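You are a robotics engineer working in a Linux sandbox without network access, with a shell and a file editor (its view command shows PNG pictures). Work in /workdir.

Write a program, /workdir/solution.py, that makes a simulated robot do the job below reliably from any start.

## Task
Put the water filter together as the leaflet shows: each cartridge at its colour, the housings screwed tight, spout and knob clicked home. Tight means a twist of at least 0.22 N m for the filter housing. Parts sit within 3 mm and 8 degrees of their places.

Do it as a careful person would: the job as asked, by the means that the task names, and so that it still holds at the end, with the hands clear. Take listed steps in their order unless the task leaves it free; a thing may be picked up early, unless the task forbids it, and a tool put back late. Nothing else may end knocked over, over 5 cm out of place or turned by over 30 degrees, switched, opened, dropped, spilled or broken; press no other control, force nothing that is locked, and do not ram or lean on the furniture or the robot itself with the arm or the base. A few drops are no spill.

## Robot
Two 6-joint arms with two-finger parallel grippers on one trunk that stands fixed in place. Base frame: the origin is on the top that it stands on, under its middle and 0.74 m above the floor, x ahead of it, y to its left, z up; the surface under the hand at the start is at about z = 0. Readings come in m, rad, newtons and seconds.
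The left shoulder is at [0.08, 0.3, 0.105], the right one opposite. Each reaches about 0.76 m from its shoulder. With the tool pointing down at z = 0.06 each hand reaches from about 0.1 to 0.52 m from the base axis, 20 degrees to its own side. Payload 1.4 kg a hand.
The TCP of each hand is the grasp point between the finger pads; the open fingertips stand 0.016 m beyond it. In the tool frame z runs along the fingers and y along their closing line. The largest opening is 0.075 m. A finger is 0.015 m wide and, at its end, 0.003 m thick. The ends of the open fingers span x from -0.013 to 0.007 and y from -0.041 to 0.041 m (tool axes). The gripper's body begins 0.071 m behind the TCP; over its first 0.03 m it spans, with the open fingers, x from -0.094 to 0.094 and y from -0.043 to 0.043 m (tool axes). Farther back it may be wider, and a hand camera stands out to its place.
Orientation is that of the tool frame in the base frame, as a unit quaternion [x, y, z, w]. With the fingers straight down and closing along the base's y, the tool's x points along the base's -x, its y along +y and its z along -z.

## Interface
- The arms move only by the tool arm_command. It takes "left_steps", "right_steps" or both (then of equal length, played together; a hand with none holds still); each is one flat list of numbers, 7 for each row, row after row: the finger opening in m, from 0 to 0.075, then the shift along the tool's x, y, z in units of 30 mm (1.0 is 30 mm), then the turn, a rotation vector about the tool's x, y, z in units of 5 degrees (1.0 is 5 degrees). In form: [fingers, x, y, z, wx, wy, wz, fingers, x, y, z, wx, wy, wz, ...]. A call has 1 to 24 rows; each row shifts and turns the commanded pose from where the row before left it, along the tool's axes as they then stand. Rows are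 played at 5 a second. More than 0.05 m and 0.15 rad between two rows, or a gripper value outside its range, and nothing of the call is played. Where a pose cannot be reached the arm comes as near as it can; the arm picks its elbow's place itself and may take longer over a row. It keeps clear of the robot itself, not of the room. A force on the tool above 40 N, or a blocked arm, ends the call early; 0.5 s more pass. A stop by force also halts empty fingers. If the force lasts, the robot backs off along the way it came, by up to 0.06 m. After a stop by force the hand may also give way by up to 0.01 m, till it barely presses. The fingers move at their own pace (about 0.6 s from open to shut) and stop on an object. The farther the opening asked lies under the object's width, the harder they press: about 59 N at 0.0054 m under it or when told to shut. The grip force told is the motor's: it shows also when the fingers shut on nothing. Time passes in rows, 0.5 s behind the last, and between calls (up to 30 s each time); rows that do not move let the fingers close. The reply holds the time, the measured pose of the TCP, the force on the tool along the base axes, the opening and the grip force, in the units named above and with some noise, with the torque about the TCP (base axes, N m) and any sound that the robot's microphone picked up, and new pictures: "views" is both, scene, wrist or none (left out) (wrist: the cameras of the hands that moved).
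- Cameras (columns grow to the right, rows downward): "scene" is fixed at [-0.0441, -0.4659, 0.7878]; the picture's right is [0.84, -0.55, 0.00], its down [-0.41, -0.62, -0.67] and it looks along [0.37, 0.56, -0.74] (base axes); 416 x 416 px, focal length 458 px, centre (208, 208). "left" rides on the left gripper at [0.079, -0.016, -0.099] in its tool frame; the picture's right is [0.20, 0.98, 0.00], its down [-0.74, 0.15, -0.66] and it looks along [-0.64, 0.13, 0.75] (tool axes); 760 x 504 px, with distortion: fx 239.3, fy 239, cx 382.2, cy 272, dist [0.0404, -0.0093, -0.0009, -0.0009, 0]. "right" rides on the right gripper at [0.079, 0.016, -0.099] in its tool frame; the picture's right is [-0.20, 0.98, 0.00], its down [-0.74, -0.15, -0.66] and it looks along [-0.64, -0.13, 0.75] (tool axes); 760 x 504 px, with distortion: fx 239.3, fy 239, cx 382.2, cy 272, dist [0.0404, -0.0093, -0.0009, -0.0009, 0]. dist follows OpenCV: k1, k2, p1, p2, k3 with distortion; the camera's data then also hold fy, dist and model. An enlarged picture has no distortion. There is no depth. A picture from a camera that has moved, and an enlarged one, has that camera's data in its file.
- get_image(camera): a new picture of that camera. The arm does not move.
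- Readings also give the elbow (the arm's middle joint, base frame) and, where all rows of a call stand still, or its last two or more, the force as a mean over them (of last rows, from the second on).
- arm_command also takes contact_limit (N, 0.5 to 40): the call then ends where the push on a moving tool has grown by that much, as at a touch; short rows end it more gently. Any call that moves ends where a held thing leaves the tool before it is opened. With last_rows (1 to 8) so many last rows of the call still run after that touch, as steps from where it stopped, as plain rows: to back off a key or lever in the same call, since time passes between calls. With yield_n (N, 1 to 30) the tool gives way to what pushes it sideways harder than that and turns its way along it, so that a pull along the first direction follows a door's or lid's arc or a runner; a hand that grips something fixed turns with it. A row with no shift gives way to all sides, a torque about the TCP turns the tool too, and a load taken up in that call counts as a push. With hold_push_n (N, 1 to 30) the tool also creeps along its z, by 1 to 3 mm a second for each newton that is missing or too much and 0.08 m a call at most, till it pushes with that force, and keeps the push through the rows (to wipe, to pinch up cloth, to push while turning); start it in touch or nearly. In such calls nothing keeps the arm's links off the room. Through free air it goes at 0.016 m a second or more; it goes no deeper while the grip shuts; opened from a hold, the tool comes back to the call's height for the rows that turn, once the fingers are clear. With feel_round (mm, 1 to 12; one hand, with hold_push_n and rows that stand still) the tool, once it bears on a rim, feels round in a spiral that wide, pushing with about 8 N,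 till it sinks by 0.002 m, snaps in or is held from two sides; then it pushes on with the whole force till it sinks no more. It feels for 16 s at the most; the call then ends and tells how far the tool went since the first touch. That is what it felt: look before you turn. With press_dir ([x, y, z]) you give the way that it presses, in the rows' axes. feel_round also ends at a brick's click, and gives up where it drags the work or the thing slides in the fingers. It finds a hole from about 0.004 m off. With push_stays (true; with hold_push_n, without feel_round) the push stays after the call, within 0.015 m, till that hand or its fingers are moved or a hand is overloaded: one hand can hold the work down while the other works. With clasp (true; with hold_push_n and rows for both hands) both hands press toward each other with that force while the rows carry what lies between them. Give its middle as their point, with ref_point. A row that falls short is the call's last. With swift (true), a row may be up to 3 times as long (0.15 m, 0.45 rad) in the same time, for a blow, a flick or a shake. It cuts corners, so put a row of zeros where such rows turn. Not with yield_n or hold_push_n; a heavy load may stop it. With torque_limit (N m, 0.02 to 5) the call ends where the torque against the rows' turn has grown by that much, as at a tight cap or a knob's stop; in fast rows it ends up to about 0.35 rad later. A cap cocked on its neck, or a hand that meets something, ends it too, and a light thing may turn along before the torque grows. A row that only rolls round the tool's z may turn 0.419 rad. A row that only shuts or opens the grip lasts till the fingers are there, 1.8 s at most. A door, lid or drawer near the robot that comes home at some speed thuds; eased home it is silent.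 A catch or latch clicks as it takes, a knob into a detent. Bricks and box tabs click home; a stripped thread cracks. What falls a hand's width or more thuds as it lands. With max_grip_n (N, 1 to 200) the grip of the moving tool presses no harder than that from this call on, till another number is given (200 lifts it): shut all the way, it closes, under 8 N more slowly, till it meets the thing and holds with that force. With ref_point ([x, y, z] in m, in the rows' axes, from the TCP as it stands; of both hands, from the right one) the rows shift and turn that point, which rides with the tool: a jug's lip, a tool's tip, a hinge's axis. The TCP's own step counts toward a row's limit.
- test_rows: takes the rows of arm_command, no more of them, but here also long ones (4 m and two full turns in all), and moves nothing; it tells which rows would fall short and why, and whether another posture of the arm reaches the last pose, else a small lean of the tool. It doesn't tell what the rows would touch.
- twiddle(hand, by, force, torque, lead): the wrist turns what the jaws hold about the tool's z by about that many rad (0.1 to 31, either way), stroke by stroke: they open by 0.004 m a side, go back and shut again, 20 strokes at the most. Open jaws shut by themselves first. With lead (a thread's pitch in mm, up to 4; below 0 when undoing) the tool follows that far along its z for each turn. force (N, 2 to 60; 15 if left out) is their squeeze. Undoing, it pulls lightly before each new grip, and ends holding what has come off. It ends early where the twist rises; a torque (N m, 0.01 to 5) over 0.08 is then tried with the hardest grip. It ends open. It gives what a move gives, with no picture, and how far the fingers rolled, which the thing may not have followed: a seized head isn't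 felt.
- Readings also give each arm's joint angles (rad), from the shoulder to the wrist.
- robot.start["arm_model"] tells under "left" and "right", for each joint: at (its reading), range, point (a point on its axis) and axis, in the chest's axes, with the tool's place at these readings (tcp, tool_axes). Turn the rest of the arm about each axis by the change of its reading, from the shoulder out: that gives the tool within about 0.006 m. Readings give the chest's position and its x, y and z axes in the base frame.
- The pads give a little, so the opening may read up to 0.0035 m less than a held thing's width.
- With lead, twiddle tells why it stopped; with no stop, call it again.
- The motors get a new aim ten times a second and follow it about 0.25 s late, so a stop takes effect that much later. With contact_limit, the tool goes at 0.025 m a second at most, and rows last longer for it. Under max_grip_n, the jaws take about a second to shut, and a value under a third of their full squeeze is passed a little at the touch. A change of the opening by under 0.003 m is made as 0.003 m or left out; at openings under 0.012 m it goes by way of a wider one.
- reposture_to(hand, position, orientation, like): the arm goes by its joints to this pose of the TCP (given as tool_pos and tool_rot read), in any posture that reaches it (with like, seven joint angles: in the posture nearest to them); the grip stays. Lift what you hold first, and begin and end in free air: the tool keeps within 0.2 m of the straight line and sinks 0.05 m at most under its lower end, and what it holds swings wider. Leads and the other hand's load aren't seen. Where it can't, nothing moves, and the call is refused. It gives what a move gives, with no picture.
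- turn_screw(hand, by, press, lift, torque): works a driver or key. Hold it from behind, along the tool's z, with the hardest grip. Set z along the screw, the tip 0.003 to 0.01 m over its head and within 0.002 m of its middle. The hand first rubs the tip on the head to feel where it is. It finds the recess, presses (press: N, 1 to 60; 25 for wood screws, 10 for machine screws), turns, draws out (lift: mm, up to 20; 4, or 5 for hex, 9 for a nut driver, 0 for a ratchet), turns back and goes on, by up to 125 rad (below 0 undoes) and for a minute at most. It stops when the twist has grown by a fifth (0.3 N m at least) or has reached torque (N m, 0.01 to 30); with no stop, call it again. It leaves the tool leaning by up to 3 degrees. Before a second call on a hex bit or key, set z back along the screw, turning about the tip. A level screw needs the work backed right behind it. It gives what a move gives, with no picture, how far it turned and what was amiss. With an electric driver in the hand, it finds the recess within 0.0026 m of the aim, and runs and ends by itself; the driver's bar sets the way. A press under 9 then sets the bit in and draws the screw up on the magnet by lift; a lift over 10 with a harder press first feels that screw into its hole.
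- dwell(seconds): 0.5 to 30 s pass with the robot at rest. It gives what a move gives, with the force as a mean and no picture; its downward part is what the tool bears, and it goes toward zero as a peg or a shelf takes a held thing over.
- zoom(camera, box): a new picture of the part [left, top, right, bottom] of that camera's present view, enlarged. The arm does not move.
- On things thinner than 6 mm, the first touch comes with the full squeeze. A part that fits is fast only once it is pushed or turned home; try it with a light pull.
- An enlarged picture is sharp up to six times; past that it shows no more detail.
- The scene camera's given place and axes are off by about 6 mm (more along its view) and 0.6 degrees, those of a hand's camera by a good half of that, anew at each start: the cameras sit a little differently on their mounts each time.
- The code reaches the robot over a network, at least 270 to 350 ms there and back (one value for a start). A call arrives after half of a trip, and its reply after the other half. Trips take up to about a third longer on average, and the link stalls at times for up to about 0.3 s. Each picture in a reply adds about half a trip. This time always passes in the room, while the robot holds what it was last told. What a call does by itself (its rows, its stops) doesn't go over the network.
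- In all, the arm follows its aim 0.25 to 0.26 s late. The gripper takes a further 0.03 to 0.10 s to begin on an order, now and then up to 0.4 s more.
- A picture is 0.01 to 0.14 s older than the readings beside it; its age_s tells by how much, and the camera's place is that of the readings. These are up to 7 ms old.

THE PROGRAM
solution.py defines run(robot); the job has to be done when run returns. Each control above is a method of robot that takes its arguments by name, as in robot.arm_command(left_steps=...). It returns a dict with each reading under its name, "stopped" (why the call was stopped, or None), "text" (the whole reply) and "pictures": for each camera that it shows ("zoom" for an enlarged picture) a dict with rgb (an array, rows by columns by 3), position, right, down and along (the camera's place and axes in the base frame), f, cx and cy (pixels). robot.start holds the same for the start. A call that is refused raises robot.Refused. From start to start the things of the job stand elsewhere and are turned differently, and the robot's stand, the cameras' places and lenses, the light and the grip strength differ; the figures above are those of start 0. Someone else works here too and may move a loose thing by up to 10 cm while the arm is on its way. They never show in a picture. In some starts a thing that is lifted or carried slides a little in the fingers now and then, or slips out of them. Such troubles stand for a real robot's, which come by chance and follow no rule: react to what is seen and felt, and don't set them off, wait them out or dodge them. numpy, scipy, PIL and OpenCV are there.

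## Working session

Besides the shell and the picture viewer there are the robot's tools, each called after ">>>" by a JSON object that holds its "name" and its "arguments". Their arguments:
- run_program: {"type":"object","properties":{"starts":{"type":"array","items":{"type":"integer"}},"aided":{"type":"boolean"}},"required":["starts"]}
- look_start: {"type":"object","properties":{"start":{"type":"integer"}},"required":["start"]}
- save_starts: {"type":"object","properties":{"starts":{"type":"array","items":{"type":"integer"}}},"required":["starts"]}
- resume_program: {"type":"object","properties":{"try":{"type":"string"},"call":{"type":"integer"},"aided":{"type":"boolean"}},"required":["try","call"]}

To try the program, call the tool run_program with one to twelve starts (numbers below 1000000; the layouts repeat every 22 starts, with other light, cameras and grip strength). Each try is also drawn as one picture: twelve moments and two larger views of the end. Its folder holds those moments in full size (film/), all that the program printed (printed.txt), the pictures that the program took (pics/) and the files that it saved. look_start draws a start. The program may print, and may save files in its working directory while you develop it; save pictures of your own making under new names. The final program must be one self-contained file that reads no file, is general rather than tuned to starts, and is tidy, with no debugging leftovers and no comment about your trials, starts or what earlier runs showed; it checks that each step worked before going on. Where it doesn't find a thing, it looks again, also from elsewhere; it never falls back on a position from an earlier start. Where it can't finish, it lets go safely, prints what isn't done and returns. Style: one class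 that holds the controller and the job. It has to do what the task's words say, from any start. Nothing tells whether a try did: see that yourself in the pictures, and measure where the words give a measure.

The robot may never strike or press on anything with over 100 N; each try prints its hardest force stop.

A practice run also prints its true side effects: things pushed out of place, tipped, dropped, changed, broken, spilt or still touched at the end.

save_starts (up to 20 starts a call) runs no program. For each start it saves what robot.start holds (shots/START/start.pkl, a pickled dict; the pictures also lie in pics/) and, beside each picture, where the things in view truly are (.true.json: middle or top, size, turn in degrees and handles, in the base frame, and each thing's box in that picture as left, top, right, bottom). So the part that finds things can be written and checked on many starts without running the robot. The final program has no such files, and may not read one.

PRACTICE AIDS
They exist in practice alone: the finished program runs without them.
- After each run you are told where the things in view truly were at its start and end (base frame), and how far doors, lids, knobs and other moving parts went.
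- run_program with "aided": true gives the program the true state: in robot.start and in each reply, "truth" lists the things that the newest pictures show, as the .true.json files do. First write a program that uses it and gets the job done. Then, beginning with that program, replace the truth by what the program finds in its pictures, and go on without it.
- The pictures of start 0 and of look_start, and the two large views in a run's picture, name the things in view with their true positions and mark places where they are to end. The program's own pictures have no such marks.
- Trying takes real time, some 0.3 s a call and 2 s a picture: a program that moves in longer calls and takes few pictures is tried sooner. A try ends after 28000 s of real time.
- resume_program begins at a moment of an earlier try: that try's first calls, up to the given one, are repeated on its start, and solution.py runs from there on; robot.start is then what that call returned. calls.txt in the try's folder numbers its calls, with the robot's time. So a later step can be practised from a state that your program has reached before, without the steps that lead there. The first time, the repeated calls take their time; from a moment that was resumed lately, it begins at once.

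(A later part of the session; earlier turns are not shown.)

```bash
cd /workdir; cmp solution.py dev/main_057.py && cmp solution.py runs/057_start317/solution.py && echo "solution.py is the tested file"; sed -n 400,404p runs/057_start317/calls.txt | cut -c1-300; ls runs/057_start317; sed -n '/def sweep/,/def unscrew/p' solution.py; sed -n '/def click_home/,/def measure_spout/p' solution.py
```

```text
solution.py is the tested file
400 846.9 s arm_command
401 848.9 s arm_command
402 850.1 s arm_command
403 851.2 s arm_command
404 853.8 s arm_command
calls.txt
film
film.png
pics
printed.txt
solution.py
    def sweep(self, arm, tools, touching):
        """Swings the tool from the first of these poses through the others.

        Gives the twist that it then meets, or that of a tight housing if it was stopped.
        """
        q = readings_for(arm, tools)[0]
        arrived = self.play(arm, readings_for(arm, tools[1:], np.sign(np.diff(q, axis=0)))[0], touching)
        return max(self.reply[f'{arm.name}_ft_torque'][2], -math.inf if arrived else 1.5 * TIGHT)

    def grip_housing(self, arm, tool, squeeze):
        self.settle(arm, tool, 0.001)
        if abs(self.grip(arm, 0, squeeze, 4) - HOUSING.width) > 0.003:
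            raise RuntimeError('the fingers missed the housing')

    def stroke(self, arm, tools, squeeze, rise):
        """Grips the housing, turns it along these poses, lets go and comes back. Gives the twist that it took."""
        self.grip_housing(arm, tools[0], squeeze)
        twist = self.sweep(arm, subdivided(shifted(tools, np.linspace(ORIGIN, rise * Z, len(tools))), 2), True)
        self.grip(arm, 0.067)
        self.sweep(arm, subdivided(tools[::-1], 2), False)
        return twist

    def tighten(self, arm, tools, idle):
        """Turns the housing on bit by bit in a firm grip. Tells whether the twist rose well past TIGHT."""
        self.grip_housing(arm, tools[0], 32)
        tools, tight = subdivided(tools, 12), False
        for count in range(2, len(tools) + 1):
            if tight := self.sweep(arm, tools[count - 2:count], True) > idle + 2 * TIGHT:
                break
        self.aim_at(arm, arm.q)
        self.grip(arm, 0.067)
        self.sweep(arm, tools[count - 1::-1], False)
        return tight

    def screw_down(self, arm, part, tools):
        """Turns the housing till it is tight. The light grip is a clutch: it slips before the loose base can turn."""
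        twists = []
        while part.turned < 4.6 and not part.fast:
            idle = min(np.median(twists or [0.08]), 0.2)
            twists.append(self.stroke(arm, tools, 11, -0.0015))
            part.turned += (len(tools) - 1) / len(WAYS)
            part.fast = twists[-1] > idle + 0.13 and self.tighten(arm, tools[:4], idle)

    def unscrew(self, arm, part, tools):
    def click_home(self, arm, seat):
        """Pushes ever harder till the held part clicks, and once more for good measure."""
        part = arm.held
        for force in (12, 16, 19, 22, 25, 28, 31, 34):
            part.fast = self.clicked
            if not self.press(arm, seat, force) or part.fast or part.pose[2, 3] < seat[2, 3] - 0.012:
                break
        part.fast = self.clicked

    def insert(self, arm, seat):
        """Sets the held part on its seat; a seal is dropped over its neck."""
        part, kind = arm.held, arm.held.kind
        self.clicked = False
        for height in kind.stops:
            if height != kind.stops[0]:
                self.inspect(arm)
            self.lower(arm, seat, height)
        if kind is SEAL:
            self.let_go(arm)
            part.pose = frame((*seat[:2, 3], BASE_TOP + 0.008), seat[:3, :3])
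            return
        self.find_seat(arm, seat)
        if kind is KNOB:
            self.click_home(arm, seat)
        self.aim_at(arm, arm.q)
        self.let_go(arm)
        part.turned, part.fast = 0, self.clicked and kind in (KNOB, SPOUT)
        self.check_seat(part, seat, self.look(arm))

    def measure_spout(self, part, home):
```

View /workdir/runs/057_start317/film.png

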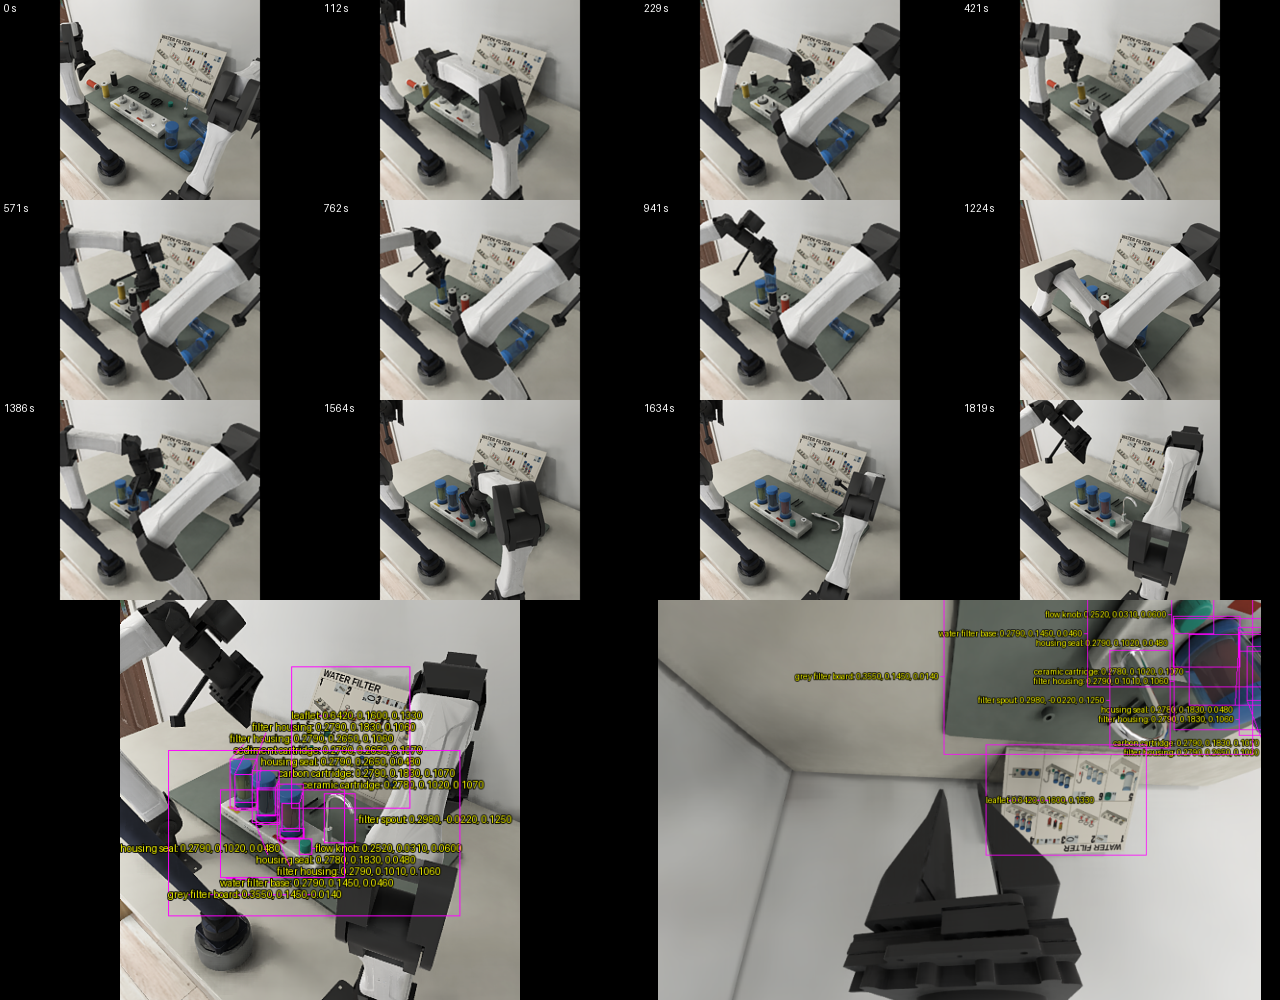

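View /workdir/runs/057_start321/film.png

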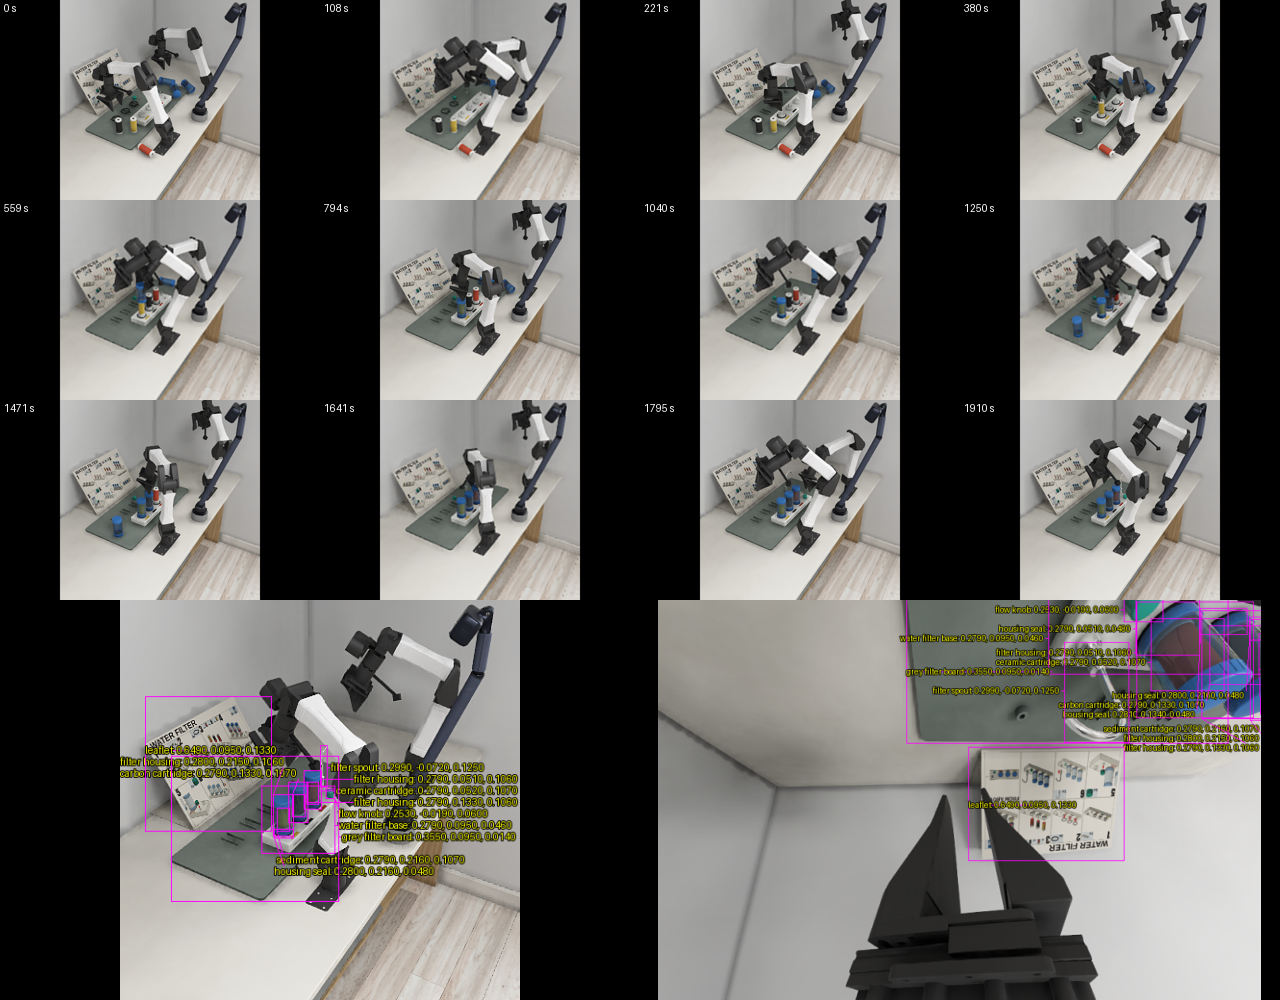

